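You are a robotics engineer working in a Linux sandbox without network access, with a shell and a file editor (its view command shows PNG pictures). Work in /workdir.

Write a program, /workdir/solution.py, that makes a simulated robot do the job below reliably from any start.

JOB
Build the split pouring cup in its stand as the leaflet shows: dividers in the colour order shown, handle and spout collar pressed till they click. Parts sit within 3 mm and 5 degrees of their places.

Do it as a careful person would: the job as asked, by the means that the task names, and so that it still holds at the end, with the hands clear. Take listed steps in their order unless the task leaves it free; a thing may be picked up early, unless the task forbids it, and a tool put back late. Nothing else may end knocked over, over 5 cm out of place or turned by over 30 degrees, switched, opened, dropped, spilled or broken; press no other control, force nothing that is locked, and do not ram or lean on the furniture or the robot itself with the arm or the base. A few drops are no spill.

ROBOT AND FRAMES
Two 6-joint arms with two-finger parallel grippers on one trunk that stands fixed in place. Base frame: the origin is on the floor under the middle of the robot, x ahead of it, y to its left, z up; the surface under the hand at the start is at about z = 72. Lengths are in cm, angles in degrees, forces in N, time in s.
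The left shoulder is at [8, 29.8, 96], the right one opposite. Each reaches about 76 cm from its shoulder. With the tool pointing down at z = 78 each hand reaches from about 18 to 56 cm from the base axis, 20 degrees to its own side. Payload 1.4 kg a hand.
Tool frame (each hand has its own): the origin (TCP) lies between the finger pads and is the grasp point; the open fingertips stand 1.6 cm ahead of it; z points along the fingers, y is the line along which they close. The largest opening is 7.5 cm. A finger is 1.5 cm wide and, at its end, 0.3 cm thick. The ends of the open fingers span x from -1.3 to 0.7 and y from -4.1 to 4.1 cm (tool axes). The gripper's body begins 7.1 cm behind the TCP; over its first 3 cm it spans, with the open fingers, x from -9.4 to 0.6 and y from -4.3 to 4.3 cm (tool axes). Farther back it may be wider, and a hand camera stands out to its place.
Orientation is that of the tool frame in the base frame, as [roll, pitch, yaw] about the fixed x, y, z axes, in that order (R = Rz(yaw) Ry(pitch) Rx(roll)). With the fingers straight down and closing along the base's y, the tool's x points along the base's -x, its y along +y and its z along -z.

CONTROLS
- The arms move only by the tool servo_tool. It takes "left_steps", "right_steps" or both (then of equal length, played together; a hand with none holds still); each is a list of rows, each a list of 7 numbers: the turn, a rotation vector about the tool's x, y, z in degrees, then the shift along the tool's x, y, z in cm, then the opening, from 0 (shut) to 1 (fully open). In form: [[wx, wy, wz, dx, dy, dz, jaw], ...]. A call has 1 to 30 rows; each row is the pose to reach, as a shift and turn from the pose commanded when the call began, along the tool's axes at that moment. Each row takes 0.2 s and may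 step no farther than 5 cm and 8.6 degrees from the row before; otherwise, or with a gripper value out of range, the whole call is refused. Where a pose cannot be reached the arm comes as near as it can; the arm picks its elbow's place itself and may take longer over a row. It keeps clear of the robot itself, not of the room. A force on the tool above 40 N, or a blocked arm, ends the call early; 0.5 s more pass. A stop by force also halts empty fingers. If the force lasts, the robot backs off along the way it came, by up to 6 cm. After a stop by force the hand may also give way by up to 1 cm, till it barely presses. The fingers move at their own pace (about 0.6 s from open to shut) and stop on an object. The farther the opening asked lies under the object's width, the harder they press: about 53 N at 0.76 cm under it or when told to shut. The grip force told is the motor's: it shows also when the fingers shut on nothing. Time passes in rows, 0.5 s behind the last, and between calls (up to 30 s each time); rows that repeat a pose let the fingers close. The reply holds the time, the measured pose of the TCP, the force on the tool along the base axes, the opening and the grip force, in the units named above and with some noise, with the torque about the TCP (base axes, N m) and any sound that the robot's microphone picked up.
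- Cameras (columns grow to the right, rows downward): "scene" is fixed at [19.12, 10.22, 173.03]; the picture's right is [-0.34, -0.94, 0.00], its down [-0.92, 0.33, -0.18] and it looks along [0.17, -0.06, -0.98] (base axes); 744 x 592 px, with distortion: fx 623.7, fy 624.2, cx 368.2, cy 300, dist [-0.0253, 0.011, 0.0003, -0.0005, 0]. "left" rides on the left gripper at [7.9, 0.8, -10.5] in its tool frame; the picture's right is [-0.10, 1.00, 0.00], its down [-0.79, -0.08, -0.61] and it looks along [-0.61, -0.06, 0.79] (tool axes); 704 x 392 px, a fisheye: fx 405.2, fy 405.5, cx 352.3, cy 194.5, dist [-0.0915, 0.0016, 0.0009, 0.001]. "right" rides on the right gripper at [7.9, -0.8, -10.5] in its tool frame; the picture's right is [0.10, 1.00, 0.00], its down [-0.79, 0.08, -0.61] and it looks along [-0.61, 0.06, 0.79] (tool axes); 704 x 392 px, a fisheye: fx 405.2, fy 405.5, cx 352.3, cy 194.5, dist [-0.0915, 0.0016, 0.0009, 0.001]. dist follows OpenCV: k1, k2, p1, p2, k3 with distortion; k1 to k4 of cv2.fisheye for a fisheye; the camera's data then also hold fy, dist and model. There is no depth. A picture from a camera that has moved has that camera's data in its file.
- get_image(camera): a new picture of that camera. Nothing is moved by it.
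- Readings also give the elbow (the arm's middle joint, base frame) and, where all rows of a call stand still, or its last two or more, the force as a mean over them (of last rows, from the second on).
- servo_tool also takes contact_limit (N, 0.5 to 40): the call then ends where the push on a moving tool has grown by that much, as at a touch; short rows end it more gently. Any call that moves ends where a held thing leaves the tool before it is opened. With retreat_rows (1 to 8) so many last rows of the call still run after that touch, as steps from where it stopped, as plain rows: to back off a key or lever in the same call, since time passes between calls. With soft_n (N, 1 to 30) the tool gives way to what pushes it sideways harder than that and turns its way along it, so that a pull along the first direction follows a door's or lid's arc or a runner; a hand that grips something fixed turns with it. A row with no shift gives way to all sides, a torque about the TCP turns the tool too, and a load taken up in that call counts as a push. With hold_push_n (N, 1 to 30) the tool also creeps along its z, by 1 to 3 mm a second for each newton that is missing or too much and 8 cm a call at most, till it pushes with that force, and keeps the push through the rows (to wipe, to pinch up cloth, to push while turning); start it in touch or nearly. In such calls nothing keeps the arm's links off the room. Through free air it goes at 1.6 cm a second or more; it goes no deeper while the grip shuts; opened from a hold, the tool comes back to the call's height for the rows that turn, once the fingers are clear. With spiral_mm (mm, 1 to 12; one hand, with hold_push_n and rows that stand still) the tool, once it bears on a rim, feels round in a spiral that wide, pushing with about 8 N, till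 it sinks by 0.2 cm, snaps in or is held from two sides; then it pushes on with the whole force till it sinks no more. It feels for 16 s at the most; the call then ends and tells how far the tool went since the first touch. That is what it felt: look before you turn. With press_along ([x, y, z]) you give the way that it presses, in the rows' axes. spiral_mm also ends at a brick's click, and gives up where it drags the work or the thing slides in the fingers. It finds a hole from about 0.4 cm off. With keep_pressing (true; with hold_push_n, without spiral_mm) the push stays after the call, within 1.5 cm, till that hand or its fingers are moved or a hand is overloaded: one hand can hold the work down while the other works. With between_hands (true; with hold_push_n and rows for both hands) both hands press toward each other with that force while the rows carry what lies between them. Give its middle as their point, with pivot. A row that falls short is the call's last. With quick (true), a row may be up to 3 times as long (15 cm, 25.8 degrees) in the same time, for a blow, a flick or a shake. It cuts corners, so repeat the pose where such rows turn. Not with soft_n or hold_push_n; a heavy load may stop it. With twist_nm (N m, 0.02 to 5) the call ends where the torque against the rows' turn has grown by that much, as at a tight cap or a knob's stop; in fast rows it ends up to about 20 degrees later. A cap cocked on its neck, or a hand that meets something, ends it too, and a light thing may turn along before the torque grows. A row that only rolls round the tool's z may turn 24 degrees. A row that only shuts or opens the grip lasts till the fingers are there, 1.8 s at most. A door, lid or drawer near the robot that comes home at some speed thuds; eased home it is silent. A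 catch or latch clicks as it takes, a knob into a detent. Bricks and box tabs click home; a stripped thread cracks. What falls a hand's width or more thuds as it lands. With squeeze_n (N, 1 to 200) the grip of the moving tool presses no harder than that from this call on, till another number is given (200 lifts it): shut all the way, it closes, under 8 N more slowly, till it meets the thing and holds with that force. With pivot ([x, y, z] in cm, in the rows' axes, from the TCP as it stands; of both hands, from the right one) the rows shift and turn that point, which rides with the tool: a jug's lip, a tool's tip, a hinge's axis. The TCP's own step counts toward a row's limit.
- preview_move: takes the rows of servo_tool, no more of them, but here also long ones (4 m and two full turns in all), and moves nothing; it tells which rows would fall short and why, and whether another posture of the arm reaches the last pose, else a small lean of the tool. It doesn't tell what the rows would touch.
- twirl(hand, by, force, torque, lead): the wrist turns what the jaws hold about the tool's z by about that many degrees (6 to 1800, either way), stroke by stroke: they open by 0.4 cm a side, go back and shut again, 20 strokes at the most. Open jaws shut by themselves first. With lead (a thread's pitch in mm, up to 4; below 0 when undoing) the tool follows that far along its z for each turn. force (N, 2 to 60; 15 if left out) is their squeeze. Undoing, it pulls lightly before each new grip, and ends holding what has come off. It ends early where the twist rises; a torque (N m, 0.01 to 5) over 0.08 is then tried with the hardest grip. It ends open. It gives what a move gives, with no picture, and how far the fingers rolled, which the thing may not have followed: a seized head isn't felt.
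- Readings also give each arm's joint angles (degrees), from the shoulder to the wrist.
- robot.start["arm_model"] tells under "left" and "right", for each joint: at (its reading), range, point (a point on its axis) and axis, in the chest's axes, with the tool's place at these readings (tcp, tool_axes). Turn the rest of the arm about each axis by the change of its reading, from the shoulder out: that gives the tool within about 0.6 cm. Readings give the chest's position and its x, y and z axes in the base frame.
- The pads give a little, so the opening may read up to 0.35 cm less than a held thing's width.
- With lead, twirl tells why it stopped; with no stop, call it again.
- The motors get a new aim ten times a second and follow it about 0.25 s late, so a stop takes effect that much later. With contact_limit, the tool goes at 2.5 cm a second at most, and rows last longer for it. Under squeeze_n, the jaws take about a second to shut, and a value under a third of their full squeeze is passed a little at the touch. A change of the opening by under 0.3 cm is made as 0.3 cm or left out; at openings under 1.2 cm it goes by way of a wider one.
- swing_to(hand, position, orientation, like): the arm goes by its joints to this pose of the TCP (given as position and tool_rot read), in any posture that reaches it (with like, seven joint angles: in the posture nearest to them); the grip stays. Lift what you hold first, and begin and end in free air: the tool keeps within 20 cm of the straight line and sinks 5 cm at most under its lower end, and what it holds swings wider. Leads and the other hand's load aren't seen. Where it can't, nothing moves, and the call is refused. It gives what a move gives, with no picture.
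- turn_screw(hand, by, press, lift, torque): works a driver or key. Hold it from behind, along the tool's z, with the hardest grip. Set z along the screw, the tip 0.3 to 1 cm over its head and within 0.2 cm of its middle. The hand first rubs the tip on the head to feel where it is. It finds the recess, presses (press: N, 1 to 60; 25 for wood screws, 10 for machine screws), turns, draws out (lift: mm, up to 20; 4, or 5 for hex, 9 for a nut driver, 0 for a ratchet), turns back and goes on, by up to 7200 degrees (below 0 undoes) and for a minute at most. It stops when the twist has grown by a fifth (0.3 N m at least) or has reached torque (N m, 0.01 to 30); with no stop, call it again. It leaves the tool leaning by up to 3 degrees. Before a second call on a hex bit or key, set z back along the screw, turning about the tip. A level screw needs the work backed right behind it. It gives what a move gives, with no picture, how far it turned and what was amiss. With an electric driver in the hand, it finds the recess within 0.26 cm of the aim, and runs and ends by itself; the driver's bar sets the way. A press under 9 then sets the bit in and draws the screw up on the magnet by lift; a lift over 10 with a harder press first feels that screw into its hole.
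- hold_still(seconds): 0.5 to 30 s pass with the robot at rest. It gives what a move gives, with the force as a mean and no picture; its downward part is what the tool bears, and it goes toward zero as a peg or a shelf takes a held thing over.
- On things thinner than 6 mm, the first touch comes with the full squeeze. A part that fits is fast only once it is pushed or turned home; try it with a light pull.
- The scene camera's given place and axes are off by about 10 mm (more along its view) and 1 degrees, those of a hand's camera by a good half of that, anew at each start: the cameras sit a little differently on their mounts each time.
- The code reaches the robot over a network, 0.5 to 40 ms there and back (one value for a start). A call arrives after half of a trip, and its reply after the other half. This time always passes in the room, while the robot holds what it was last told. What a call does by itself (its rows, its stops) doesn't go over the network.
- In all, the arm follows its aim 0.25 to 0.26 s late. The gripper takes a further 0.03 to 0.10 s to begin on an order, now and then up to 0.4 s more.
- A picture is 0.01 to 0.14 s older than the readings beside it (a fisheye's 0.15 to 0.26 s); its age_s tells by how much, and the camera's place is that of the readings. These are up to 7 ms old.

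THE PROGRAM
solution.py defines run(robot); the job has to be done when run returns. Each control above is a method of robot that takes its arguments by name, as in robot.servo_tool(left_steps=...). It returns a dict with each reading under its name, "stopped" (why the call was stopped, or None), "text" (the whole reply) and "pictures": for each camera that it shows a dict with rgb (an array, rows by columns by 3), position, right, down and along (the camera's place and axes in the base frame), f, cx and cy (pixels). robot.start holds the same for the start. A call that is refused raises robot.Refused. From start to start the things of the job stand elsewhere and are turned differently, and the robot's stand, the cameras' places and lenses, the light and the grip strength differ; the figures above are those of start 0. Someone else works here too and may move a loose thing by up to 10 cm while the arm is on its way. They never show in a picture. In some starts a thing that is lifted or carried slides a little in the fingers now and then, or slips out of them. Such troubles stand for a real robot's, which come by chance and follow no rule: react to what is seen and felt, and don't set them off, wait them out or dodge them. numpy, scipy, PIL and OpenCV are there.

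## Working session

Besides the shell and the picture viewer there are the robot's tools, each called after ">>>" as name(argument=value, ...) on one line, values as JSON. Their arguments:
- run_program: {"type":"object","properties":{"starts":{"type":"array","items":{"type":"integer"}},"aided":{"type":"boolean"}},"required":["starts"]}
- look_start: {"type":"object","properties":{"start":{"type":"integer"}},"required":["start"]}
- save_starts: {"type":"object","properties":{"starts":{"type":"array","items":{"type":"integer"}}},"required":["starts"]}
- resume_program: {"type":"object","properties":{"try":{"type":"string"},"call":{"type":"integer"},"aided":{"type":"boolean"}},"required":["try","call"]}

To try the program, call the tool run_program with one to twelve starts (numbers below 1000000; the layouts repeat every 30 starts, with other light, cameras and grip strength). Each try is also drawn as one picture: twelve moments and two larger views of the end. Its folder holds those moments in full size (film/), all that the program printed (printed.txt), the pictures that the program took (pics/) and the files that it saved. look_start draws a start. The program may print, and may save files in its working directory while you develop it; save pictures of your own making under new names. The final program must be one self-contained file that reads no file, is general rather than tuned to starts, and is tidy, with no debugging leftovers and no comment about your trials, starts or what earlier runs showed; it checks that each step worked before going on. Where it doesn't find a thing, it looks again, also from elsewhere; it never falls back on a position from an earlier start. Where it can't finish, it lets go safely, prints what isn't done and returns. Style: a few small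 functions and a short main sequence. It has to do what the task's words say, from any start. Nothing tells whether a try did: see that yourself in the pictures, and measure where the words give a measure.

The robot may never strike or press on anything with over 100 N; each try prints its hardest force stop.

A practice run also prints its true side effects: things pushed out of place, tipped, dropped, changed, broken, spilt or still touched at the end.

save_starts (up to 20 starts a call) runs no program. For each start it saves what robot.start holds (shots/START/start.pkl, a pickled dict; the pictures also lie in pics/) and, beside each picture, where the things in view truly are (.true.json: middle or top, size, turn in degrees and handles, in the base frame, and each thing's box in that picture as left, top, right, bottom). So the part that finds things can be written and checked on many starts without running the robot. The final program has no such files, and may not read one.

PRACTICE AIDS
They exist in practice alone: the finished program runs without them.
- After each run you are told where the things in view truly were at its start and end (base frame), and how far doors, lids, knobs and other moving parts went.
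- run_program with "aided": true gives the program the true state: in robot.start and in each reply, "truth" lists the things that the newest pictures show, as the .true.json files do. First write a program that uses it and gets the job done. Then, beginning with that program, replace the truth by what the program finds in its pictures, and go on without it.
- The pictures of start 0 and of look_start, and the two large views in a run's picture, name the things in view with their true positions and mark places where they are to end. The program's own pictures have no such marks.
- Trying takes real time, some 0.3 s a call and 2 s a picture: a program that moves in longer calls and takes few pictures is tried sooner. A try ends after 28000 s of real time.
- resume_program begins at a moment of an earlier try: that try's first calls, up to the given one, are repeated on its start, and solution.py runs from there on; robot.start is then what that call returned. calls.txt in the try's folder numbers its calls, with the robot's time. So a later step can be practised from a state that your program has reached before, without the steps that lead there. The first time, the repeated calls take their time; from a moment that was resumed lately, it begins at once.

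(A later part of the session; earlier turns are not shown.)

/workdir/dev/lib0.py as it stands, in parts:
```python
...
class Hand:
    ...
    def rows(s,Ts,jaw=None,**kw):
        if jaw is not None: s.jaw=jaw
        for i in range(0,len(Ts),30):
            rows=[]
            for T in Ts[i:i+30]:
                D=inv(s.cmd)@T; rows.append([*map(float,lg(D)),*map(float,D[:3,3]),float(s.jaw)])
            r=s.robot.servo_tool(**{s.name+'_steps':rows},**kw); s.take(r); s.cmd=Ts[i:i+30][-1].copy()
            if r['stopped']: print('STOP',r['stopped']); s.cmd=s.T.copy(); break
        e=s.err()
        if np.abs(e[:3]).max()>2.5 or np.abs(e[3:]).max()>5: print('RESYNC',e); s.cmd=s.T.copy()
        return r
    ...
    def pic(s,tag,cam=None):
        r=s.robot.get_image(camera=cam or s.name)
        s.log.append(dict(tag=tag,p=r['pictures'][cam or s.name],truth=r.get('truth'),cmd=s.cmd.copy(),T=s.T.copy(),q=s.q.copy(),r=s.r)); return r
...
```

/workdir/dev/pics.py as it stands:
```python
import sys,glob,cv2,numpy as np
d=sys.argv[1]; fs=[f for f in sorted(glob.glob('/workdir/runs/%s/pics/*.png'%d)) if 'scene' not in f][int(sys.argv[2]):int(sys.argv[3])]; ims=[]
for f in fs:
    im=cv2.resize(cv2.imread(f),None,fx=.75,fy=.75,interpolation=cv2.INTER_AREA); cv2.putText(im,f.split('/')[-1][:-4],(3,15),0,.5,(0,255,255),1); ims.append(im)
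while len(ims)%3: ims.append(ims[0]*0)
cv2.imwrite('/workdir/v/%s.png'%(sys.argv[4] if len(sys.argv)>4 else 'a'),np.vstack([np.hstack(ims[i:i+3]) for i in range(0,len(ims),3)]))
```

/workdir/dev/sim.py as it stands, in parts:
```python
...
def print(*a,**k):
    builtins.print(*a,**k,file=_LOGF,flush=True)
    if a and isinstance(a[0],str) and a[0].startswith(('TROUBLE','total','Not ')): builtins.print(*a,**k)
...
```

View /workdir/runs/066_start358/film.png

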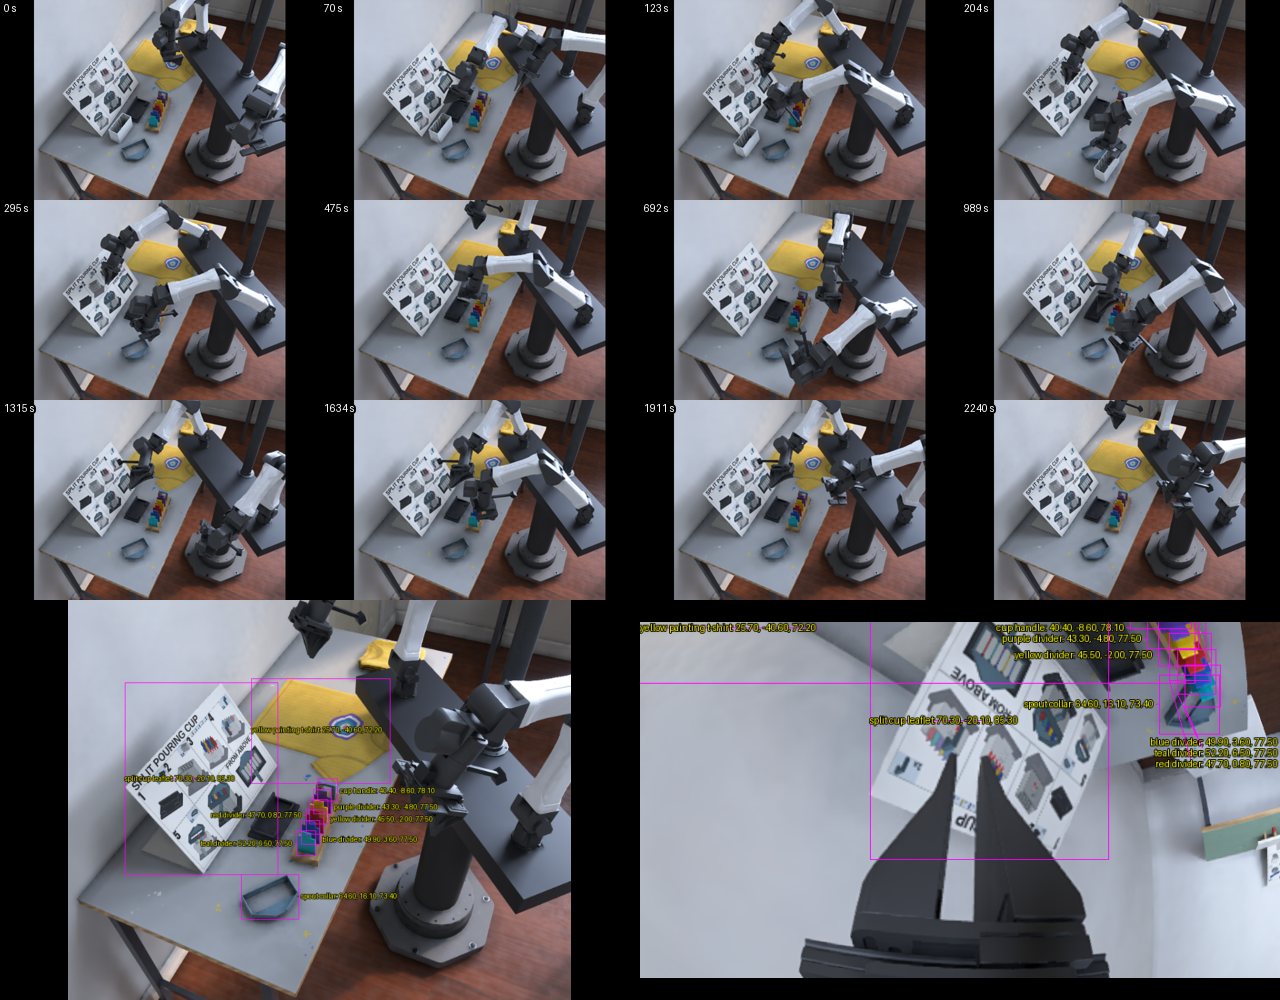

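```bash
cd /workdir; ls runs/066_start358 runs/066_start358/film; ls runs/066_start358/pics | grep png | head -70 | tr '\n' ' '; echo; sed -n 1,130p runs/066_start358/calls.txt | tr '\n' ';' | sed 's/servo_tool/S/g; s/get_image/IMG/g'
```

```text
runs/066_start358:
calls.txt
film
film.png
pics
printed.txt
solution.py

runs/066_start358/film:
00_0s.png
01_70s.png
02_123s.png
03_204s.png
04_295s.png
05_475s.png
06_692s.png
07_989s.png
08_1315s.png
09_1634s.png
10_1911s.png
11_2240s.png
000_left.png 000_right.png 000_scene.png 009_left.png 011_right.png 014_left.png 016_right.png 019_left.png 021_right.png 024_right.png 033_left.png 036_right.png 040_right.png 044_right.png 049_left.png 059_left.png 063_left.png 072_left.png 077_left.png 100_left.png 104_left.png 107_left.png 109_left.png 113_left.png 126_left.png 132_left.png 134_left.png 137_right.png 139_left.png 142_left.png 145_left.png 149_left.png 151_left.png 156_left.png 161_left.png 164_left.png 166_left.png 168_left.png 172_left.png 174_left.png 177_right.png 180_left.png 182_left.png 184_left.png 188_left.png 191_right.png 195_left.png 197_left.png 200_left.png 204_left.png 207_left.png 210_left.png 213_left.png 216_left.png 218_left.png 221_left.png 223_right.png 225_left.png 229_left.png 232_left.png 236_left.png 239_left.png 242_left.png 244_left.png 249_right.png 253_left.png 255_left.png 257_left.png 259_left.png 263_left.png 
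1 4.1 s S;2 5.6 s S;3 9.2 s S;4 10.7 s S;5 16.1 s S;6 16.2 s IMG;7 20.4 s S;8 20.5 s IMG;9 24.3 s S;10 24.3 s IMG;11 27.6 s S;12 27.6 s IMG;13 31.4 s S;14 31.5 s IMG;15 34.7 s S;16 34.8 s IMG;17 70.3 s S;18 70.3 s IMG;19 75.7 s S;20 82.3 s S;21 84.8 s S;22 91.3 s S;23 93.1 s S;24 93.1 s IMG;25 99.0 s S;26 99.0 s IMG;27 103.7 s S;28 109.0 s S;29 109.0 s IMG;30 122.6 s S;31 125.5 s S;32 125.6 s IMG;33 130.7 s S;34 133.4 s S;35 135.4 s S;36 135.4 s IMG;37 137.4 s S;38 139.6 s S;39 141.7 s S;40 143.8 s S;41 145.9 s S;42 147.3 s S;43 150.0 s S;44 150.0 s IMG;45 153.9 s S;46 157.4 s S;47 157.4 s IMG;48 159.8 s S;49 162.3 s S;50 164.0 s S;51 165.3 s S;52 167.7 s S;53 169.7 s S;54 175.4 s S;55 175.4 s IMG;56 180.7 s S;57 187.2 s S;58 190.2 s S;59 190.2 s IMG;60 192.3 s S;61 194.0 s S;62 196.1 s S;63 198.1 s S;64 199.8 s S;65 201.9 s S;66 203.6 s S;67 205.4 s S;68 207.5 s S;69 209.2 s S;70 211.3 s S;71 213.1 s S;72 215.6 s S;73 217.2 s S;74 218.5 s S;75 220.8 s S;76 227.5 s S;77 228.3 s S;78 228.3 s IMG;79 230.4 s S;80 237.0 s S;81 237.9 s S;82 237.9 s IMG;83 250.4 s S;84 250.4 s IMG;85 258.9 s S;86 258.9 s IMG;87 263.8 s S;88 268.0 s S;89 268.0 s IMG;90 270.1 s S;91 272.2 s S;92 273.9 s S;93 276.0 s S;94 277.8 s S;95 279.9 s S;96 281.6 s S;97 283.8 s S;98 285.5 s S;99 288.5 s S;100 291.0 s S;101 291.1 s IMG;102 295.4 s S;103 296.7 s S;104 299.0 s S;105 303.3 s S;106 303.4 s IMG;107 309.9 s S;108 309.9 s IMG;109 325.7 s S;110 325.7 s IMG;111 337.7 s S;112 337.8 s IMG;113 351.6 s S;114 351.6 s IMG;115 366.4 s S;116 367.5 s S;117 367.5 s IMG;118 384.3 s S;119 387.1 s S;120 387.1 s IMG;121 401.9 s S;122 401.9 s IMG;123 418.2 s S;124 422.0 s S;125 424.7 s S;126 424.7 s IMG;127 447.5 s S;128 448.8 s S;129 454.0 s S;130 454.0 s IMG;
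```

```bash
cd /workdir; python dev/pics.py 066_start358 12 24 a
```

```text
(no output)
```

View /workdir/v/a.png

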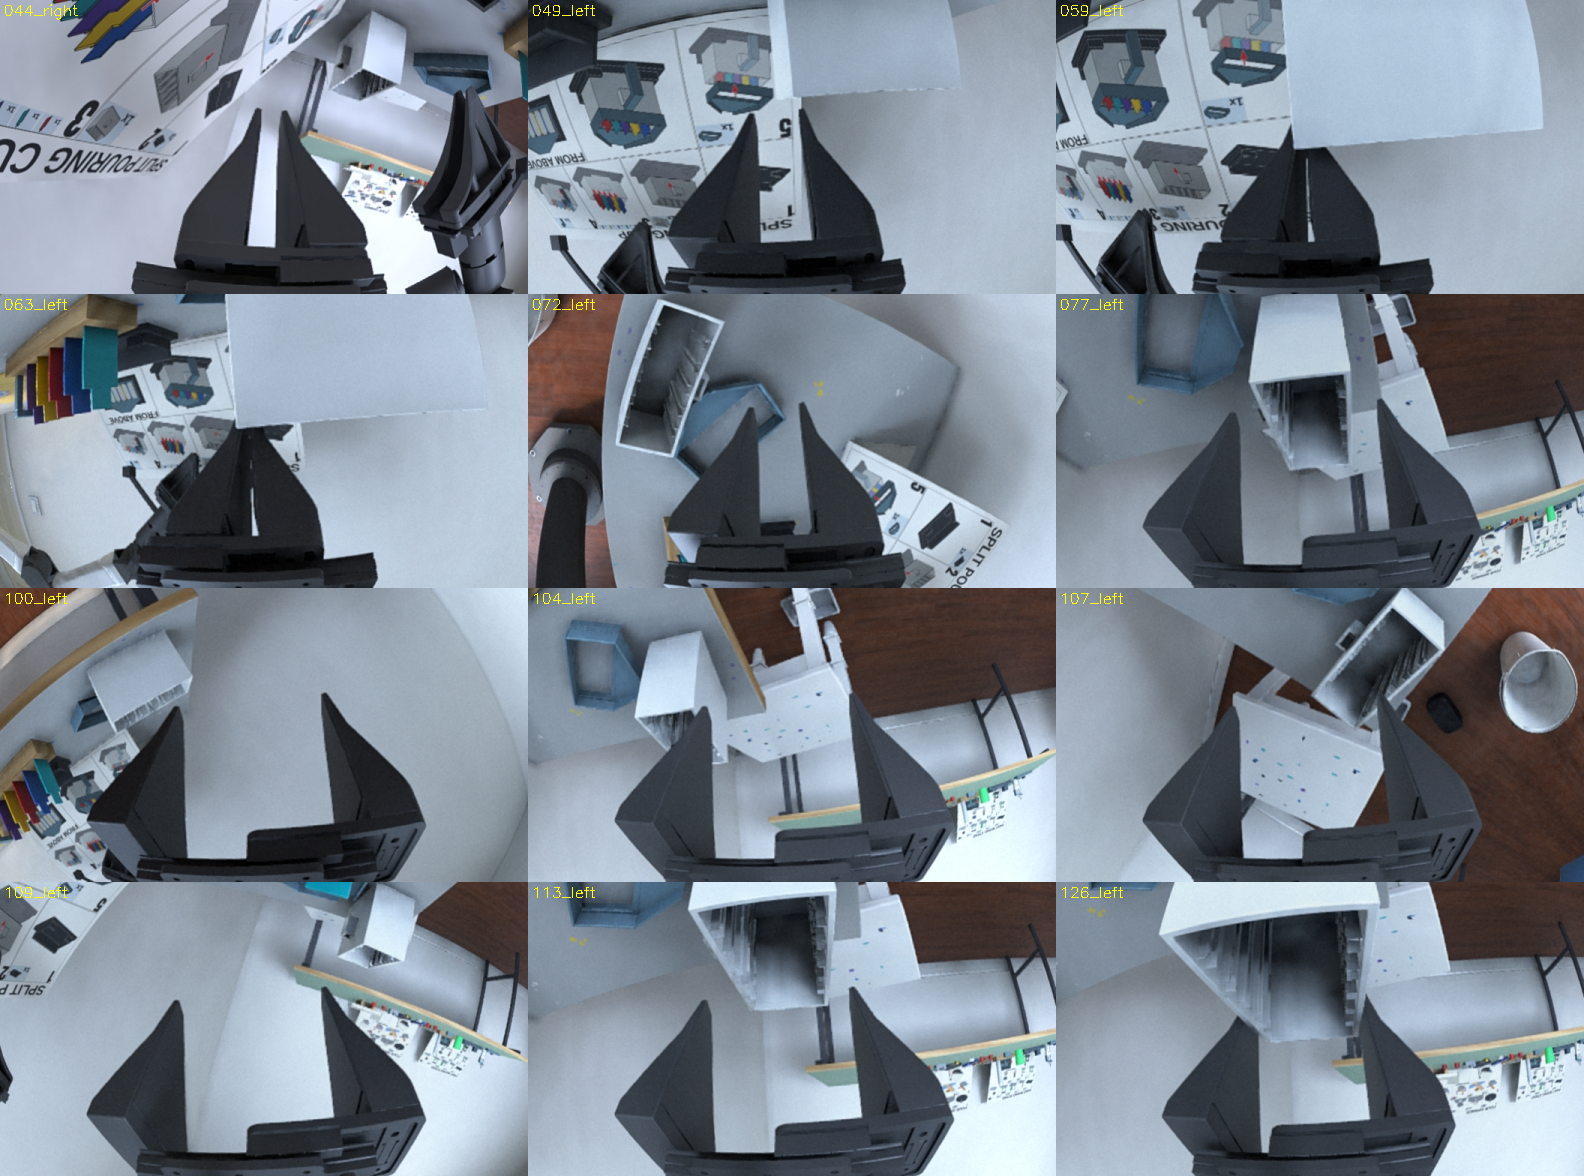

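```bash
cd /workdir; cp solution.py dev/final_v10.py; cat > solution.py <<'E'
def run(robot):
    print(robot.start['text'][:900])
    r = robot.get_image(camera='scene')
    print([t for t in r.get('truth') or [] if 'body' in t['name']])
E
cat runs/066_start358/pics/126_left.json | head -c 700
```

```text
{"position": [55.24, 21.34, 88.75], "right": [-0.5701, 0.8215, -0.009], "down": [0.2326, 0.1719, 0.9572], "along": [0.7879, 0.5436, -0.2892], "f": 405.2, "cx": 352.3, "cy": 194.5, "fy": 405.5, "dist": [-0.0915, 0.0016, 0.0009, 0.001], "model": "fisheye", "age_s": 0.194}
```

>>> resume_program(try="066_start358", call=100, aided=true)

```text
start 358: the program ran to its end; ended at 291 s after 1 calls; force stops 0; side effects: sc cup is still touched; picture: runs/067_start358/film.png
truly, at the start (base frame, cm): split cup body middle [68.5, 2.3, 76.2], turned 40.0 degrees; blue divider middle [49.9, 3.6, 77.5], turned -128.0 degrees; yellow divider middle [45.5, -2.0, 77.5], turned -128.0 degrees; purple divider middle [43.3, -4.8, 77.5], turned -128.0 degrees; teal divider middle [52.2, 6.5, 77.5], turned -128.0 degrees; red divider middle [47.7, 0.8, 77.5], turned -128.0 degrees; cup handle middle [40.4, -8.6, 78.1], turned -128.0 degrees; spout collar middle [64.5, 16.6, 73.4], turned 5.0 degrees; divider holder middle [46.1, -1.2, 76.1], turned -128.0 degrees; cup stand middle [56.2, -8.1, 74.1], turned -135.0 degrees; yellow painting t-shirt middle [25.7, -40.6, 72.2], its own corners (two of the hem, then the upper outer ends) [[30.3, -68.7, 72.2], [53.9, -45.2, 72.2], [35.5, -14.6, 72.3], [-0.2, -50.3, 72.3]], the middle of its top edge [11.4, -26.2, 72.2], 100% lying open; split cup leaflet middle [70.3, -20.1, 85.3], turned -135.0 degrees
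truly, at the end (base frame, cm): split cup body middle [63.2, 26.0, 80.8], turned 37.0 degrees; blue divider middle [49.9, 3.6, 77.5], turned -128.0 degrees; yellow divider middle [45.5, -2.0, 77.5], turned -128.0 degrees; purple divider middle [43.3, -4.8, 77.5], turned -128.0 degrees; teal divider middle [52.2, 6.5, 77.5], turned -128.0 degrees; red divider middle [47.7, 0.8, 77.5], turned -128.0 degrees; cup handle middle [40.4, -8.6, 78.1], turned -128.0 degrees; spout collar middle [64.5, 16.6, 73.4], turned 5.0 degrees; split cup leaflet middle [70.3, -20.1, 85.3], turned -135.0 degrees; cup stand middle [56.2, -8.1, 74.1], turned -135.0 degrees; divider holder middle [46.1, -1.2, 76.1], turned -128.0 degrees
t: 291.0
left_position: [65.29, 28.32, 84.85]
left_tool_rot: [-175.5, 35.2, -138.0]
left_contact_force: [-1.2, 0.1, -3.1]
left_ft_torque: [0.0, -0.04, -0.01]
left_width: 5.38
left_grip_force: 17.7
left_joint angles: [5.0, 62.5, 0.0, 43.0, 45.6, 111.4, 39.9]
left_elbow: [31.3, 27.8, 108.19]
right_position: [67.76, -14.63, 93.33]
right_tool_rot: [-156.6, 47.1, -116.3]
right_contact_force: [0.1, -0.2, 0.4]
right_ft_torque: [-0.03, -0.02, -0.01]
right_width: 0.98
right_grip_force: 0.0
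right_joint angles: [11.9, 51.0, 0.0, 54.7, 25.0, 73.6, -33.9]
right_elbow: [28.0, -25.4, 112.61]
left joints allow a turn about the tool's z of: [160.0, -70.0]
chest position: [-0.01, -0.0, 95.99]
chest axes: [[1.0, 0.0, 0.0], [0.0, 1.0, 0.0], [0.0, 0.0, 1.0]]
[{'name': 'split cup body', 'centre': [63.2, 26.0, 80.8], 'size': [12.0, 6.7, 8.5], 'yaw': 37.0, 'tilt': 0, 'foot_top_z': [76.5, 85.0]}]
```

>>> resume_program(try="066_start358", call=102, aided=true)

```text
start 358: the program ran to its end; ended at 295 s after 1 calls; force stops 0; side effects: sc cup on the floor; picture: runs/068_start358/film.png
truly, at the start (base frame, cm): split cup body middle [68.5, 2.3, 76.2], turned 40.0 degrees; blue divider middle [49.9, 3.6, 77.5], turned -128.0 degrees; yellow divider middle [45.5, -2.0, 77.5], turned -128.0 degrees; purple divider middle [43.3, -4.8, 77.5], turned -128.0 degrees; teal divider middle [52.2, 6.5, 77.5], turned -128.0 degrees; red divider middle [47.7, 0.8, 77.5], turned -128.0 degrees; cup handle middle [40.4, -8.6, 78.1], turned -128.0 degrees; spout collar middle [64.5, 16.6, 73.4], turned 5.0 degrees; divider holder middle [46.1, -1.2, 76.1], turned -128.0 degrees; cup stand middle [56.2, -8.1, 74.1], turned -135.0 degrees; yellow painting t-shirt middle [25.7, -40.6, 72.2], its own corners (two of the hem, then the upper outer ends) [[30.3, -68.7, 72.2], [53.9, -45.2, 72.2], [35.5, -14.6, 72.3], [-0.2, -50.3, 72.3]], the middle of its top edge [11.4, -26.2, 72.2], 100% lying open; split cup leaflet middle [70.3, -20.1, 85.3], turned -135.0 degrees
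truly, at the end (base frame, cm): split cup body middle [42.2, 42.4, 7.2], turned 141.0 degrees; blue divider middle [49.9, 3.6, 77.5], turned -128.0 degrees; teal divider middle [52.2, 6.5, 77.5], turned -128.0 degrees; red divider middle [47.7, 0.8, 77.5], turned -128.0 degrees; spout collar middle [64.6, 16.1, 73.4], turned 7.0 degrees; split cup leaflet middle [70.3, -20.1, 85.3], turned -135.0 degrees; cup stand middle [56.2, -8.1, 74.1], turned -135.0 degrees; divider holder middle [46.1, -1.2, 76.1], turned -128.0 degrees
t: 295.4
left_position: [59.15, 19.75, 88.5]
left_tool_rot: [-173.0, 23.5, -161.3]
left_contact_force: [1.2, -0.1, -1.5]
left_ft_torque: [-0.01, -0.02, 0.04]
left_width: 4.21
left_grip_force: 0.1
left_joint angles: [10.3, 51.6, 0.0, 52.6, 51.8, 94.9, 26.5]
left_elbow: [28.3, 25.9, 112.39]
right_position: [67.76, -14.63, 93.33]
right_tool_rot: [-156.6, 47.1, -116.3]
right_contact_force: [0.2, -0.2, 0.4]
right_ft_torque: [-0.03, -0.02, -0.01]
right_width: 0.98
right_grip_force: 0.0
right_joint angles: [11.8, 51.0, 0.0, 54.7, 25.0, 73.6, -33.9]
right_elbow: [28.0, -25.4, 112.61]
left joints allow a turn about the tool's z of: [150.0, -90.0]
chest position: [-0.01, -0.0, 95.99]
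chest axes: [[1.0, 0.0, 0.0], [0.0, 1.0, 0.0], [0.0, 0.0, 1.0]]
heard: thud
stopped in row 9 (left hand): the held thing left the tool; the commanded pose is now the measured one
[{'name': 'split cup body', 'centre': [42.4, 41.7, 5.6], 'size': [12.0, 6.7, 8.5], 'yaw': 141.0, 'tilt': 121, 'foot_top_z': [-0.3, 11.6]}]
```

```bash
cd /workdir; cp dev/final_v10.py solution.py; ls runs | tail -3
```

```text
066_start358
067_start358
068_start358
```

```bash
cd /workdir; cmp solution.py runs/066_start358/solution.py && echo "final file in place"
```

```text
final file in place
```

>>> run_program(starts=[360,362,365,368,374,376,379,380,385,386])

```text
start 360: the program ran to its end; ended at 1187 s after 555 calls; force stops 0; side effects: none; picture: runs/069_start360/film.png
truly, at the start (base frame, cm): split cup body middle [63.4, 10.3, 76.2], turned 25.0 degrees; blue divider middle [42.7, 19.0, 77.5], turned -135.0 degrees; yellow divider middle [37.7, 13.8, 77.5], turned -135.0 degrees; purple divider middle [35.2, 11.3, 77.5], turned -135.0 degrees; teal divider middle [45.3, 21.5, 77.5], turned -135.0 degrees; red divider middle [40.2, 16.4, 77.5], turned -135.0 degrees; cup handle middle [31.9, 7.9, 78.1], turned -135.0 degrees; spout collar middle [56.5, 25.5, 73.4], turned 103.0 degrees; cup stand middle [45.6, -4.6, 74.1], turned -135.0 degrees; divider holder middle [38.4, 14.5, 76.1], turned -135.0 degrees; split cup leaflet middle [58.9, -21.1, 85.3], turned -130.0 degrees; yellow painting t-shirt middle [15.1, -37.0, 72.2], its own corners (two of the hem, then the upper outer ends) [[19.7, -65.2, 72.2], [43.3, -41.6, 72.2], [24.8, -11.1, 72.3], [-10.8, -46.8, 72.3]], the middle of its top edge [0.8, -22.7, 72.2], 100% lying open
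truly, at the end (base frame, cm): split cup body middle [45.2, -4.1, 77.4], turned -135.0 degrees; blue divider middle [48.4, -1.8, 78.5], turned -134.0 degrees; yellow divider middle [47.0, -3.2, 78.5], turned -135.0 degrees; purple divider middle [45.7, -4.5, 78.5], turned -134.0 degrees; teal divider middle [44.4, -5.9, 78.5], turned -134.0 degrees; red divider middle [43.0, -7.2, 78.5], turned -135.0 degrees; cup handle middle [41.9, -0.8, 77.8], turned -135.0 degrees; spout collar middle [46.8, -5.6, 82.3], turned -135.0 degrees; split cup leaflet middle [58.9, -21.1, 85.3], turned -130.0 degrees; divider holder middle [38.4, 14.6, 76.1], turned -134.0 degrees; yellow painting t-shirt middle [15.1, -37.0, 72.2], its own corners (two of the hem, then the upper outer ends) [[19.7, -65.2, 72.2], [43.3, -41.6, 72.2], [24.8, -11.1, 72.3], [-10.8, -46.8, 72.3]], the middle of its top edge [0.8, -22.7, 72.2], 100% lying open; cup stand middle [45.6, -4.6, 74.1], turned -135.0 degrees

start 362: the program ran to its end; ended at 1033 s after 500 calls; force stops 0; side effects: none; picture: runs/069_start362/film.png
truly, at the start (base frame, cm): split cup body middle [69.0, 17.6, 76.2], turned -135.0 degrees; blue divider middle [44.5, 16.8, 77.5], turned -134.0 degrees; yellow divider middle [39.5, 11.6, 77.5], turned -134.0 degrees; purple divider middle [37.0, 9.0, 77.5], turned -134.0 degrees; teal divider middle [47.0, 19.4, 77.5], turned -134.0 degrees; red divider middle [42.0, 14.2, 77.5], turned -134.0 degrees; cup handle middle [33.8, 5.6, 78.1], turned -134.0 degrees; spout collar middle [58.0, 27.9, 73.4], turned -18.0 degrees; divider holder middle [40.2, 12.3, 76.1], turned -134.0 degrees; yellow painting t-shirt middle [25.7, -26.4, 72.2],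 its own corners (two of the hem, then the upper outer ends) [[30.3, -54.6, 72.2], [53.9, -31.0, 72.2], [35.5, -0.5, 72.3], [-0.2, -36.2, 72.3]], the middle of its top edge [11.4, -12.1, 72.2], 100% lying open; cup stand middle [56.2, 6.0, 74.1], turned -135.0 degrees
truly, at the end (base frame, cm): split cup body middle [55.9, 6.5, 77.4], turned -135.0 degrees; blue divider middle [59.1, 8.7, 78.5], turned -135.0 degrees; yellow divider middle [57.7, 7.3, 78.5], turned -135.0 degrees; purple divider middle [56.4, 6.0, 78.5], turned -135.0 degrees; teal divider middle [55.0, 4.6, 78.5], turned -135.0 degrees; red divider middle [53.7, 3.3, 78.5], turned -135.0 degrees; cup handle middle [52.6, 9.8, 77.8], turned -135.0 degrees; spout collar middle [57.5, 4.9, 82.3], turned -135.0 degrees; yellow painting t-shirt middle [25.7, -26.4, 72.2], its own corners (two of the hem, then the upper outer ends) [[30.3, -54.6, 72.2], [53.9, -31.0, 72.2], [35.5, -0.5, 72.3], [-0.2, -36.2, 72.3]], the middle of its top edge [11.4, -12.1, 72.2], 100% lying open; divider holder middle [40.2, 12.3, 76.1], turned -134.0 degrees

start 365: the program ran to its end; ended at 1086 s after 507 calls; force stops 0; side effects: none; picture: runs/069_start365/film.png
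truly, at the start (base frame, cm): split cup body middle [62.8, 1.1, 76.2], turned -153.0 degrees; blue divider middle [46.1, 5.6, 77.5], turned -141.0 degrees; yellow divider middle [40.5, 1.1, 77.5], turned -141.0 degrees; purple divider middle [37.7, -1.2, 77.5], turned -141.0 degrees; teal divider middle [49.0, 7.8, 77.5], turned -141.0 degrees; red divider middle [43.3, 3.3, 77.5], turned -141.0 degrees; cup handle middle [34.1, -4.2, 78.1], turned -141.0 degrees; spout collar middle [61.1, 17.8, 73.4], turned -114.0 degrees; divider holder middle [41.3, 1.7, 76.1], turned -141.0 degrees; cup stand middle [49.1, -15.2, 74.1], turned -135.0 degrees; split cup leaflet middle [66.0, -26.8, 85.3], turned -142.0 degrees; yellow painting t-shirt middle [18.6, -47.6, 72.2], its own corners (two of the hem, then the upper outer ends) [[23.3, -75.8, 72.2], [46.8, -52.3, 72.2], [28.4, -21.7, 72.3], [-7.3, -57.4, 72.3]], the middle of its top edge [4.3, -33.3, 72.2], 100% lying open
truly, at the end (base frame, cm): split cup body middle [48.6, -14.8, 77.4], turned -135.0 degrees; blue divider middle [51.8, -12.5, 78.5], turned -135.0 degrees; yellow divider middle [50.5, -13.9, 78.5], turned -135.0 degrees; purple divider middle [49.2, -15.2, 78.5], turned -135.0 degrees; teal divider middle [47.8, -16.6, 78.5], turned -135.0 degrees; red divider middle [46.4, -17.9, 78.5], turned -135.0 degrees; cup handle middle [45.3, -11.4, 77.8], turned -135.0 degrees; spout collar middle [50.2, -16.3, 82.3], turned -135.0 degrees; cup stand middle [49.1, -15.2, 74.1], turned -135.0 degrees; split cup leaflet middle [66.0, -26.8, 85.3], turned -142.0 degrees; yellow painting t-shirt middle [18.6, -47.6, 72.2], its own corners (two of the hem, then the upper outer ends) [[23.3, -75.8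, 72.2], [46.8, -52.3, 72.2], [28.4, -21.7, 72.3], [-7.3, -57.4, 72.3]], the middle of its top edge [4.3, -33.3, 72.2], 100% lying open; divider holder middle [41.2, 1.6, 76.1], turned -141.0 degrees

start 368: the program ran to its end; ended at 1159 s after 540 calls; force stops 0; side effects: none; picture: runs/069_start368/film.png
truly, at the start (base frame, cm): split cup body middle [63.0, 8.5, 76.2], turned -44.0 degrees; blue divider middle [45.7, 5.6, 77.5], turned -159.0 degrees; yellow divider middle [39.0, 3.0, 77.5], turned -159.0 degrees; purple divider middle [35.6, 1.7, 77.5], turned -159.0 degrees; teal divider middle [49.0, 6.9, 77.5], turned -159.0 degrees; red divider middle [42.3, 4.3, 77.5], turned -159.0 degrees; cup handle middle [31.2, 0.0, 78.1], turned -159.0 degrees; spout collar middle [55.2, 21.2, 73.4], turned -140.0 degrees; divider holder middle [39.9, 3.4, 76.1], turned -159.0 degrees; cup stand middle [49.1, -8.1, 74.1], turned -135.0 degrees; yellow painting t-shirt middle [18.6, -40.6, 72.2], its own corners (two of the hem, then the upper outer ends) [[23.3, -68.7, 72.2], [46.8, -45.2, 72.2], [28.4, -14.6, 72.3], [-7.3, -50.3, 72.3]], the middle of its top edge [4.3, -26.2, 72.2], 100% lying open
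truly, at the end (base frame, cm): split cup body middle [48.8, -7.7, 77.4], turned -135.0 degrees; blue divider middle [52.0, -5.5, 78.5], turned -135.0 degrees; yellow divider middle [50.6, -6.8, 78.5], turned -136.0 degrees; purple divider middle [49.3, -8.2, 78.5], turned -135.0 degrees; teal divider middle [47.9, -9.5, 78.5], turned -135.0 degrees; red divider middle [46.6, -10.9, 78.5], turned -136.0 degrees; cup handle middle [45.5, -4.4, 77.8], turned -135.0 degrees; spout collar middle [50.4, -9.3, 82.3], turned -135.0 degrees; yellow painting t-shirt middle [18.6, -40.6, 72.2], its own corners (two of the hem, then the upper outer ends) [[23.3, -68.7, 72.2], [46.8, -45.2, 72.2], [28.4, -14.6, 72.3], [-7.3, -50.3, 72.3]], the middle of its top edge [4.3, -26.2, 72.2], 100% lying open; divider holder middle [39.9, 3.4, 76.1], turned -159.0 degrees; cup stand middle [49.1, -8.1, 74.1], turned -135.0 degrees

start 374: the program ran to its end; ended at 1158 s after 565 calls; force stops 0; side effects: none; picture: runs/069_start374/film.png
truly, at the start (base frame, cm): split cup body middle [67.3, 11.8, 76.2], turned -136.0 degrees; blue divider middle [44.0, 5.7, 77.5], turned -147.0 degrees; yellow divider middle [38.0, 1.7, 77.5], turned -147.0 degrees; purple divider middle [35.0, -0.3, 77.5], turned -147.0 degrees; teal divider middle [47.0, 7.7, 77.5], turned -147.0 degrees; red divider middle [41.0, 3.7, 77.5], turned -147.0 degrees; cup handle middle [31.1, -2.9, 78.1], turned -147.0 degrees; spout collar middle [59.4, 22.2, 73.4], turned -156.0 degrees; divider holder middle [38.9, 2.3, 76.1], turned -147.0 degrees; cup stand middle [52.7, -4.6, 74.1], turned -135.0 degrees; yellow painting t-shirt middle [22.2, -37.0, 72.2], its own corners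 (two of the hem, then the upper outer ends) [[26.8, -65.2, 72.2], [50.3, -41.6, 72.2], [31.9, -11.1, 72.3], [-3.8, -46.8, 72.3]], the middle of its top edge [7.8, -22.7, 72.2], 100% lying open; split cup leaflet middle [71.0, -11.8, 85.3], turned -135.0 degrees
truly, at the end (base frame, cm): split cup body middle [52.2, -4.2, 77.4], turned -135.0 degrees; blue divider middle [55.3, -2.0, 78.5], turned -135.0 degrees; yellow divider middle [54.0, -3.3, 78.5], turned -135.0 degrees; purple divider middle [52.7, -4.7, 78.5], turned -135.0 degrees; teal divider middle [51.3, -6.0, 78.5], turned -135.0 degrees; red divider middle [50.0, -7.3, 78.5], turned -135.0 degrees; cup handle middle [48.9, -0.9, 77.8], turned -135.0 degrees; spout collar middle [53.8, -5.8, 82.3], turned -135.0 degrees; yellow painting t-shirt middle [22.2, -37.0, 72.2], its own corners (two of the hem, then the upper outer ends) [[26.8, -65.2, 72.2], [50.3, -41.6, 72.2], [31.9, -11.1, 72.3], [-3.8, -46.8, 72.3]], the middle of its top edge [7.8, -22.7, 72.2], 100% lying open; divider holder middle [38.8, 2.3, 76.1], turned -147.0 degrees

start 376: the program ran to its end; ended at 1148 s after 546 calls; force stops 0; side effects: none; picture: runs/069_start376/film.png
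truly, at the start (base frame, cm): split cup body middle [69.8, 14.8, 76.2], turned 21.0 degrees; blue divider middle [45.4, 14.5, 77.5], turned -142.0 degrees; yellow divider middle [39.7, 10.1, 77.5], turned -142.0 degrees; purple divider middle [36.9, 7.9, 77.5], turned -142.0 degrees; teal divider middle [48.3, 16.7, 77.5], turned -142.0 degrees; red divider middle [42.6, 12.3, 77.5], turned -142.0 degrees; cup handle middle [33.2, 4.9, 78.1], turned -142.0 degrees; spout collar middle [63.6, 31.6, 73.4], turned 75.0 degrees; divider holder middle [40.5, 10.7, 76.1], turned -142.0 degrees; cup stand middle [52.7, 2.5, 74.1], turned -135.0 degrees; yellow painting t-shirt middle [22.2, -30.0, 72.2], its own corners (two of the hem, then the upper outer ends) [[26.8, -58.1, 72.2], [50.3, -34.6, 72.2], [31.9, -4.0, 72.3], [-3.8, -39.7, 72.3]], the middle of its top edge [7.8, -15.6, 72.2], 100% lying open; split cup leaflet middle [75.6, -5.2, 85.3], turned -134.0 degrees
truly, at the end (base frame, cm): split cup body middle [52.4, 2.9, 77.4], turned -135.0 degrees; blue divider middle [55.5, 5.2, 78.5], turned -135.0 degrees; yellow divider middle [54.2, 3.8, 78.5], turned -135.0 degrees; purple divider middle [52.9, 2.5, 78.5], turned -135.0 degrees; teal divider middle [51.5, 1.1, 78.5], turned -135.0 degrees; red divider middle [50.2, -0.2, 78.5], turned -135.0 degrees; cup handle middle [49.0, 6.3, 77.8], turned -135.0 degrees; spout collar middle [53.9, 1.4, 82.3], turned -135.0 degrees; yellow painting t-shirt middle [22.2, -30.0, 72.2], its own corners (two of the hem, then the upper outer ends) [[26.8, -58.1, 72.2], [50.3, -34.6, 72.2], [31.9, -4.0, 72.3], [-3.8, -39.7, 72.3]], the middle of its top edge [7.8, -15.6, 72.2], 100% lying open; divider holder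 middle [40.5, 10.7, 76.1], turned -142.0 degrees

start 379: the program ran to its end; ended at 1701 s after 770 calls; force stops 0; side effects: none; picture: runs/069_start379/film.png
truly, at the start (base frame, cm): split cup body middle [63.5, 13.4, 76.2], turned 48.0 degrees; blue divider middle [44.7, 12.2, 77.5], turned -129.0 degrees; yellow divider middle [40.2, 6.6, 77.5], turned -129.0 degrees; purple divider middle [37.9, 3.9, 77.5], turned -129.0 degrees; teal divider middle [47.0, 15.0, 77.5], turned -129.0 degrees; red divider middle [42.4, 9.4, 77.5], turned -129.0 degrees; cup handle middle [34.9, 0.2, 78.1], turned -129.0 degrees; spout collar middle [62.8, 37.4, 73.4], turned 64.0 degrees; divider holder middle [40.8, 7.4, 76.1], turned -129.0 degrees; yellow painting t-shirt middle [22.2, -30.0, 72.2], its own corners (two of the hem, then the upper outer ends) [[26.8, -58.1, 72.2], [50.3, -34.6, 72.2], [31.9, -4.0, 72.3], [-3.8, -39.7, 72.3]], the middle of its top edge [7.8, -15.6, 72.2], 100% lying open; cup stand middle [52.7, 2.5, 74.1], turned -135.0 degrees; split cup leaflet middle [66.9, -11.4, 85.3], turned -131.0 degrees
truly, at the end (base frame, cm): split cup body middle [52.3, 2.9, 77.4], turned -135.0 degrees; blue divider middle [55.5, 5.1, 78.5], turned -135.0 degrees; yellow divider middle [54.2, 3.8, 78.5], turned -135.0 degrees; purple divider middle [52.8, 2.5, 78.5], turned -135.0 degrees; teal divider middle [51.5, 1.1, 78.5], turned -135.0 degrees; red divider middle [50.1, -0.2, 78.5], turned -136.0 degrees; cup handle middle [49.0, 6.3, 77.8], turned -135.0 degrees; spout collar middle [53.9, 1.4, 82.3], turned -136.0 degrees; yellow painting t-shirt middle [22.2, -30.0, 72.2], its own corners (two of the hem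, then the upper outer ends) [[26.8, -58.1, 72.2], [50.3, -34.6, 72.2], [31.9, -4.0, 72.3], [-3.8, -39.7, 72.3]], the middle of its top edge [7.8, -15.6, 72.2], 100% lying open; divider holder middle [40.6, 7.3, 76.1], turned -130.0 degrees; split cup leaflet middle [66.9, -11.4, 85.3], turned -131.0 degrees

start 380: the program ran to its end; ended at 1206 s after 579 calls; force stops 0; side effects: none; picture: runs/069_start380/film.png
truly, at the start (base frame, cm): split cup body middle [70.6, 16.6, 76.2], turned 31.0 degrees; blue divider middle [51.0, 12.5, 77.5], turned -138.0 degrees; yellow divider middle [45.7, 7.7, 77.5], turned -138.0 degrees; purple divider middle [43.0, 5.3, 77.5], turned -138.0 degrees; teal divider middle [53.7, 14.9, 77.5], turned -138.0 degrees; red divider middle [48.4, 10.1, 77.5], turned -138.0 degrees; cup handle middle [39.6, 2.1, 78.1], turned -138.0 degrees; spout collar middle [60.3, 27.0, 73.4], turned 154.0 degrees; divider holder middle [46.4, 8.4, 76.1], turned -138.0 degrees; cup stand middle [56.2, -1.0, 74.1], turned -135.0 degrees; yellow painting t-shirt middle [25.7, -33.5, 72.2], its own corners (two of the hem, then the upper outer ends) [[30.4, -61.6, 72.2], [53.9, -38.1, 72.2], [35.5, -7.5, 72.3], [-0.2, -43.2, 72.3]], the middle of its top edge [11.4, -19.2, 72.2], 100% lying open
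truly, at the end (base frame, cm): split cup body middle [55.7, -0.6, 77.4], turned -135.0 degrees; blue divider middle [59.0, 1.6, 78.5], turned -135.0 degrees; yellow divider middle [57.6, 0.2, 78.5], turned -136.0 degrees; purple divider middle [56.2, -1.1, 78.5], turned -135.0 degrees; teal divider middle [54.8, -2.5, 78.5], turned -135.0 degrees; red divider middle [53.5, -3.8, 78.5], turned -135.0 degrees; cup handle middle [52.4, 2.7, 77.8], turned -135.0 degrees; spout collar middle [57.3, -2.2, 82.3], turned -135.0 degrees; yellow painting t-shirt middle [25.7, -33.5, 72.2], its own corners (two of the hem, then the upper outer ends) [[30.4, -61.6, 72.2], [53.9, -38.1, 72.2], [35.5, -7.5, 72.3], [-0.2, -43.2, 72.3]], the middle of its top edge [11.4, -19.2, 72.2], 100% lying open; divider holder middle [46.3, 8.4, 76.1], turned -138.0 degrees

start 385: the program ran to its end; ended at 1001 s after 483 calls; force stops 0; side effects: none; picture: runs/069_start385/film.png
truly, at the start (base frame, cm): split cup body middle [62.3, 11.0, 76.2], turned -75.0 degrees; blue divider middle [40.3, 13.1, 77.5], turned -116.0 degrees; yellow divider middle [37.1, 6.6, 77.5], turned -116.0 degrees; purple divider middle [35.6, 3.3, 77.5], turned -116.0 degrees; teal divider middle [41.8, 16.3, 77.5], turned -116.0 degrees; red divider middle [38.7, 9.8, 77.5], turned -116.0 degrees; cup handle middle [33.6, -0.9, 78.1], turned -116.0 degrees; spout collar middle [55.1, 26.3, 73.4], turned -56.0 degrees; divider holder middle [37.6, 7.5, 76.1], turned -116.0 degrees; cup stand middle [49.1, -1.1, 74.1], turned -135.0 degrees; yellow painting t-shirt middle [18.6, -33.5, 72.2], its own corners (two of the hem, then the upper outer ends) [[23.3, -61.7, 72.2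], [46.8, -38.1, 72.2], [28.4, -7.5, 72.3], [-7.3, -43.2, 72.3]], the middle of its top edge [4.3, -19.2, 72.2], 100% lying open; split cup leaflet middle [70.8, -7.8, 85.3], turned -137.0 degrees
truly, at the end (base frame, cm): split cup body middle [48.7, -0.7, 77.4], turned -135.0 degrees; blue divider middle [51.8, 1.5, 78.5], turned -135.0 degrees; yellow divider middle [50.5, 0.1, 78.5], turned -135.0 degrees; purple divider middle [49.1, -1.2, 78.5], turned -135.0 degrees; teal divider middle [47.8, -2.5, 78.5], turned -135.0 degrees; red divider middle [46.5, -3.9, 78.5], turned -135.0 degrees; cup handle middle [45.3, 2.6, 77.8], turned -135.0 degrees; spout collar middle [50.2, -2.3, 82.3], turned -135.0 degrees; yellow painting t-shirt middle [18.6, -33.5, 72.2], its own corners (two of the hem, then the upper outer ends) [[23.3, -61.7, 72.2], [46.8, -38.1, 72.2], [28.4, -7.5, 72.3], [-7.3, -43.2, 72.3]], the middle of its top edge [4.3, -19.2, 72.2], 100% lying open; divider holder middle [37.3, 7.1, 76.1], turned -116.0 degrees

start 386: the program ran to its end; ended at 1082 s after 524 calls; force stops 0; side effects: none; picture: runs/069_start386/film.png
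truly, at the start (base frame, cm): split cup body middle [62.0, 10.5, 76.2], turned -80.0 degrees; blue divider middle [38.2, 12.1, 77.5], turned -144.0 degrees; yellow divider middle [32.4, 7.9, 77.5], turned -144.0 degrees; purple divider middle [29.5, 5.7, 77.5], turned -144.0 degrees; teal divider middle [41.1, 14.3, 77.5], turned -144.0 degrees; red divider middle [35.3, 10.0, 77.5], turned -144.0 degrees; cup handle middle [25.8, 2.9, 78.1], turned -144.0 degrees; spout collar middle [55.0, 25.3, 73.4], turned 33.0 degrees; divider holder middle [33.2, 8.4, 76.1], turned -144.0 degrees; cup stand middle [49.1, -1.1, 74.1], turned -135.0 degrees; split cup leaflet middle [59.3, -18.1, 85.3], turned -134.0 degrees; yellow painting t-shirt middle [18.6, -33.5, 72.2], its own corners (two of the hem, then the upper outer ends) [[23.3, -61.7, 72.2], [46.8, -38.1, 72.2], [28.4, -7.5, 72.3], [-7.3, -43.2, 72.3]], the middle of its top edge [4.3, -19.2, 72.2], 100% lying open
truly, at the end (base frame, cm): split cup body middle [48.8, -0.6, 77.4], turned -135.0 degrees; blue divider middle [52.0, 1.6, 78.5], turned -135.0 degrees; yellow divider middle [50.7, 0.3, 78.5], turned -135.0 degrees; purple divider middle [49.3, -1.1, 78.5], turned -135.0 degrees; teal divider middle [48.0, -2.4, 78.5], turned -135.0 degrees; red divider middle [46.6, -3.8, 78.5], turned -135.0 degrees; cup handle middle [45.5, 2.7, 77.8], turned -135.0 degrees; spout collar middle [50.4, -2.2, 82.3], turned -135.0 degrees; split cup leaflet middle [59.3, -18.1, 85.3], turned -134.0 degrees; yellow painting t-shirt middle [18.6, -33.5, 72.2], its own corners (two of the hem, then the upper outer ends) [[23.3, -61.7, 72.2], [46.8, -38.1, 72.2], [28.4, -7.5, 72.3], [-7.3, -43.2, 72.3]], the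 middle of its top edge [4.3, -19.2, 72.2], 100% lying open; divider holder middle [33.1, 8.5, 76.1], turned -144.0 degrees
```

```bash
cd /workdir; cmp solution.py runs/069_start386/solution.py && echo "final file in place"; grep -n "open(\|pickle\|truth\|print(" solution.py; cat runs/069_*/printed.txt | wc -c; python - <<'E'
import numpy as np
# stand, then body, blue, yellow, purple, teal, red, handle, collar as reported at the end of each try
R={360:[45.6,-4.6,45.2,-4.1,48.4,-1.8,47.0,-3.2,45.7,-4.5,44.4,-5.9,43.0,-7.2,41.9,-.8,46.8,-5.6],
362:[56.2,6.0,55.9,6.5,59.1,8.7,57.7,7.3,56.4,6.0,55.0,4.6,53.7,3.3,52.6,9.8,57.5,4.9],
365:[49.1,-15.2,48.6,-14.8,51.8,-12.5,50.5,-13.9,49.2,-15.2,47.8,-16.6,46.4,-17.9,45.3,-11.4,50.2,-16.3],
368:[49.1,-8.1,48.8,-7.7,52.0,-5.5,50.6,-6.8,49.3,-8.2,47.9,-9.5,46.6,-10.9,45.5,-4.4,50.4,-9.3],
374:[52.7,-4.6,52.2,-4.2,55.3,-2.0,54.0,-3.3,52.7,-4.7,51.3,-6.0,50.0,-7.3,48.9,-.9,53.8,-5.8],
376:[52.7,2.5,52.4,2.9,55.5,5.2,54.2,3.8,52.9,2.5,51.5,1.1,50.2,-.2,49.0,6.3,53.9,1.4],
379:[52.7,2.5,52.3,2.9,55.5,5.1,54.2,3.8,52.8,2.5,51.5,1.1,50.1,-.2,49.0,6.3,53.9,1.4],
380:[56.2,-1.0,55.7,-.6,59.0,1.6,57.6,.2,56.2,-1.1,54.8,-2.5,53.5,-3.8,52.4,2.7,57.3,-2.2],
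385:[49.1,-1.1,48.7,-.7,51.8,1.5,50.5,.1,49.1,-1.2,47.8,-2.5,46.5,-3.9,45.3,2.6,50.2,-2.3],
386:[49.1,-1.1,48.8,-.6,52.0,1.6,50.7,.3,49.3,-1.1,48.0,-2.4,46.6,-3.8,45.5,2.7,50.4,-2.2]}
a=np.radians(-135); M=np.array([[np.cos(a),-np.sin(a)],[np.sin(a),np.cos(a)]])
nom=np.array([(0,-.63),*[(1.9*k,0) for k in range(-2,3)],(0,-5.3),(0,1.58)])
for s,v in R.items():
    p=np.reshape(v,(-1,2)); e=np.linalg.norm((p[1:]-p[0])@M-nom,axis=1)*10; print(s,'worst %.1f mm'%e.max())
E
```

```text
final file in place
1495:        print(f'Not fitted: {", ".join(name for name in ENTRIES if name not in fitted)} ({trouble}).')
0
360 worst 1.6 mm
362 worst 2.1 mm
365 worst 1.0 mm
368 worst 2.3 mm
374 worst 1.2 mm
376 worst 2.0 mm
379 worst 1.6 mm
380 worst 1.7 mm
385 worst 1.5 mm
386 worst 2.6 mm
```

View /workdir/runs/069_start379/film.png

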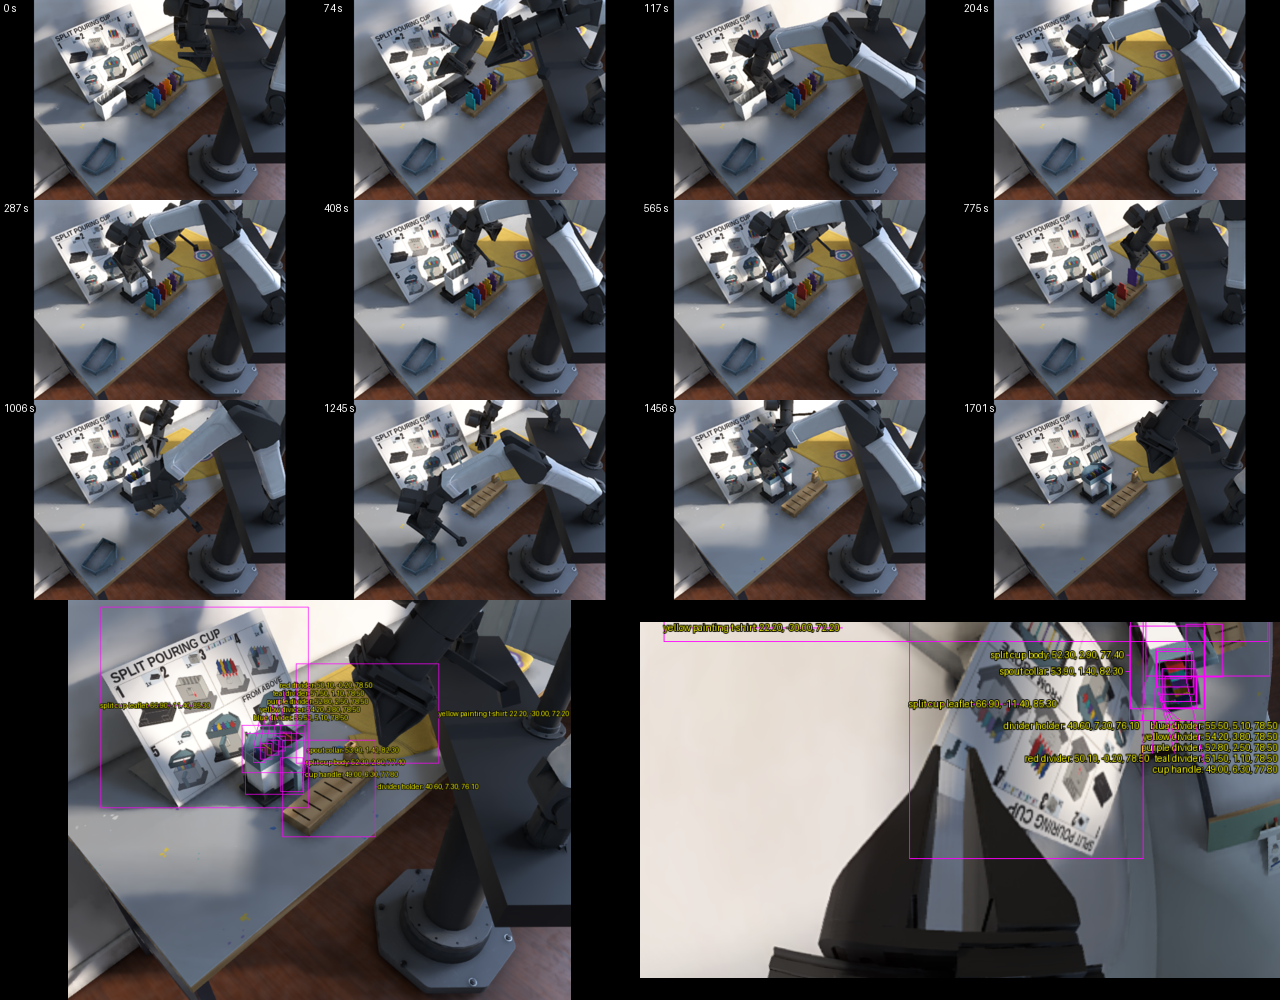

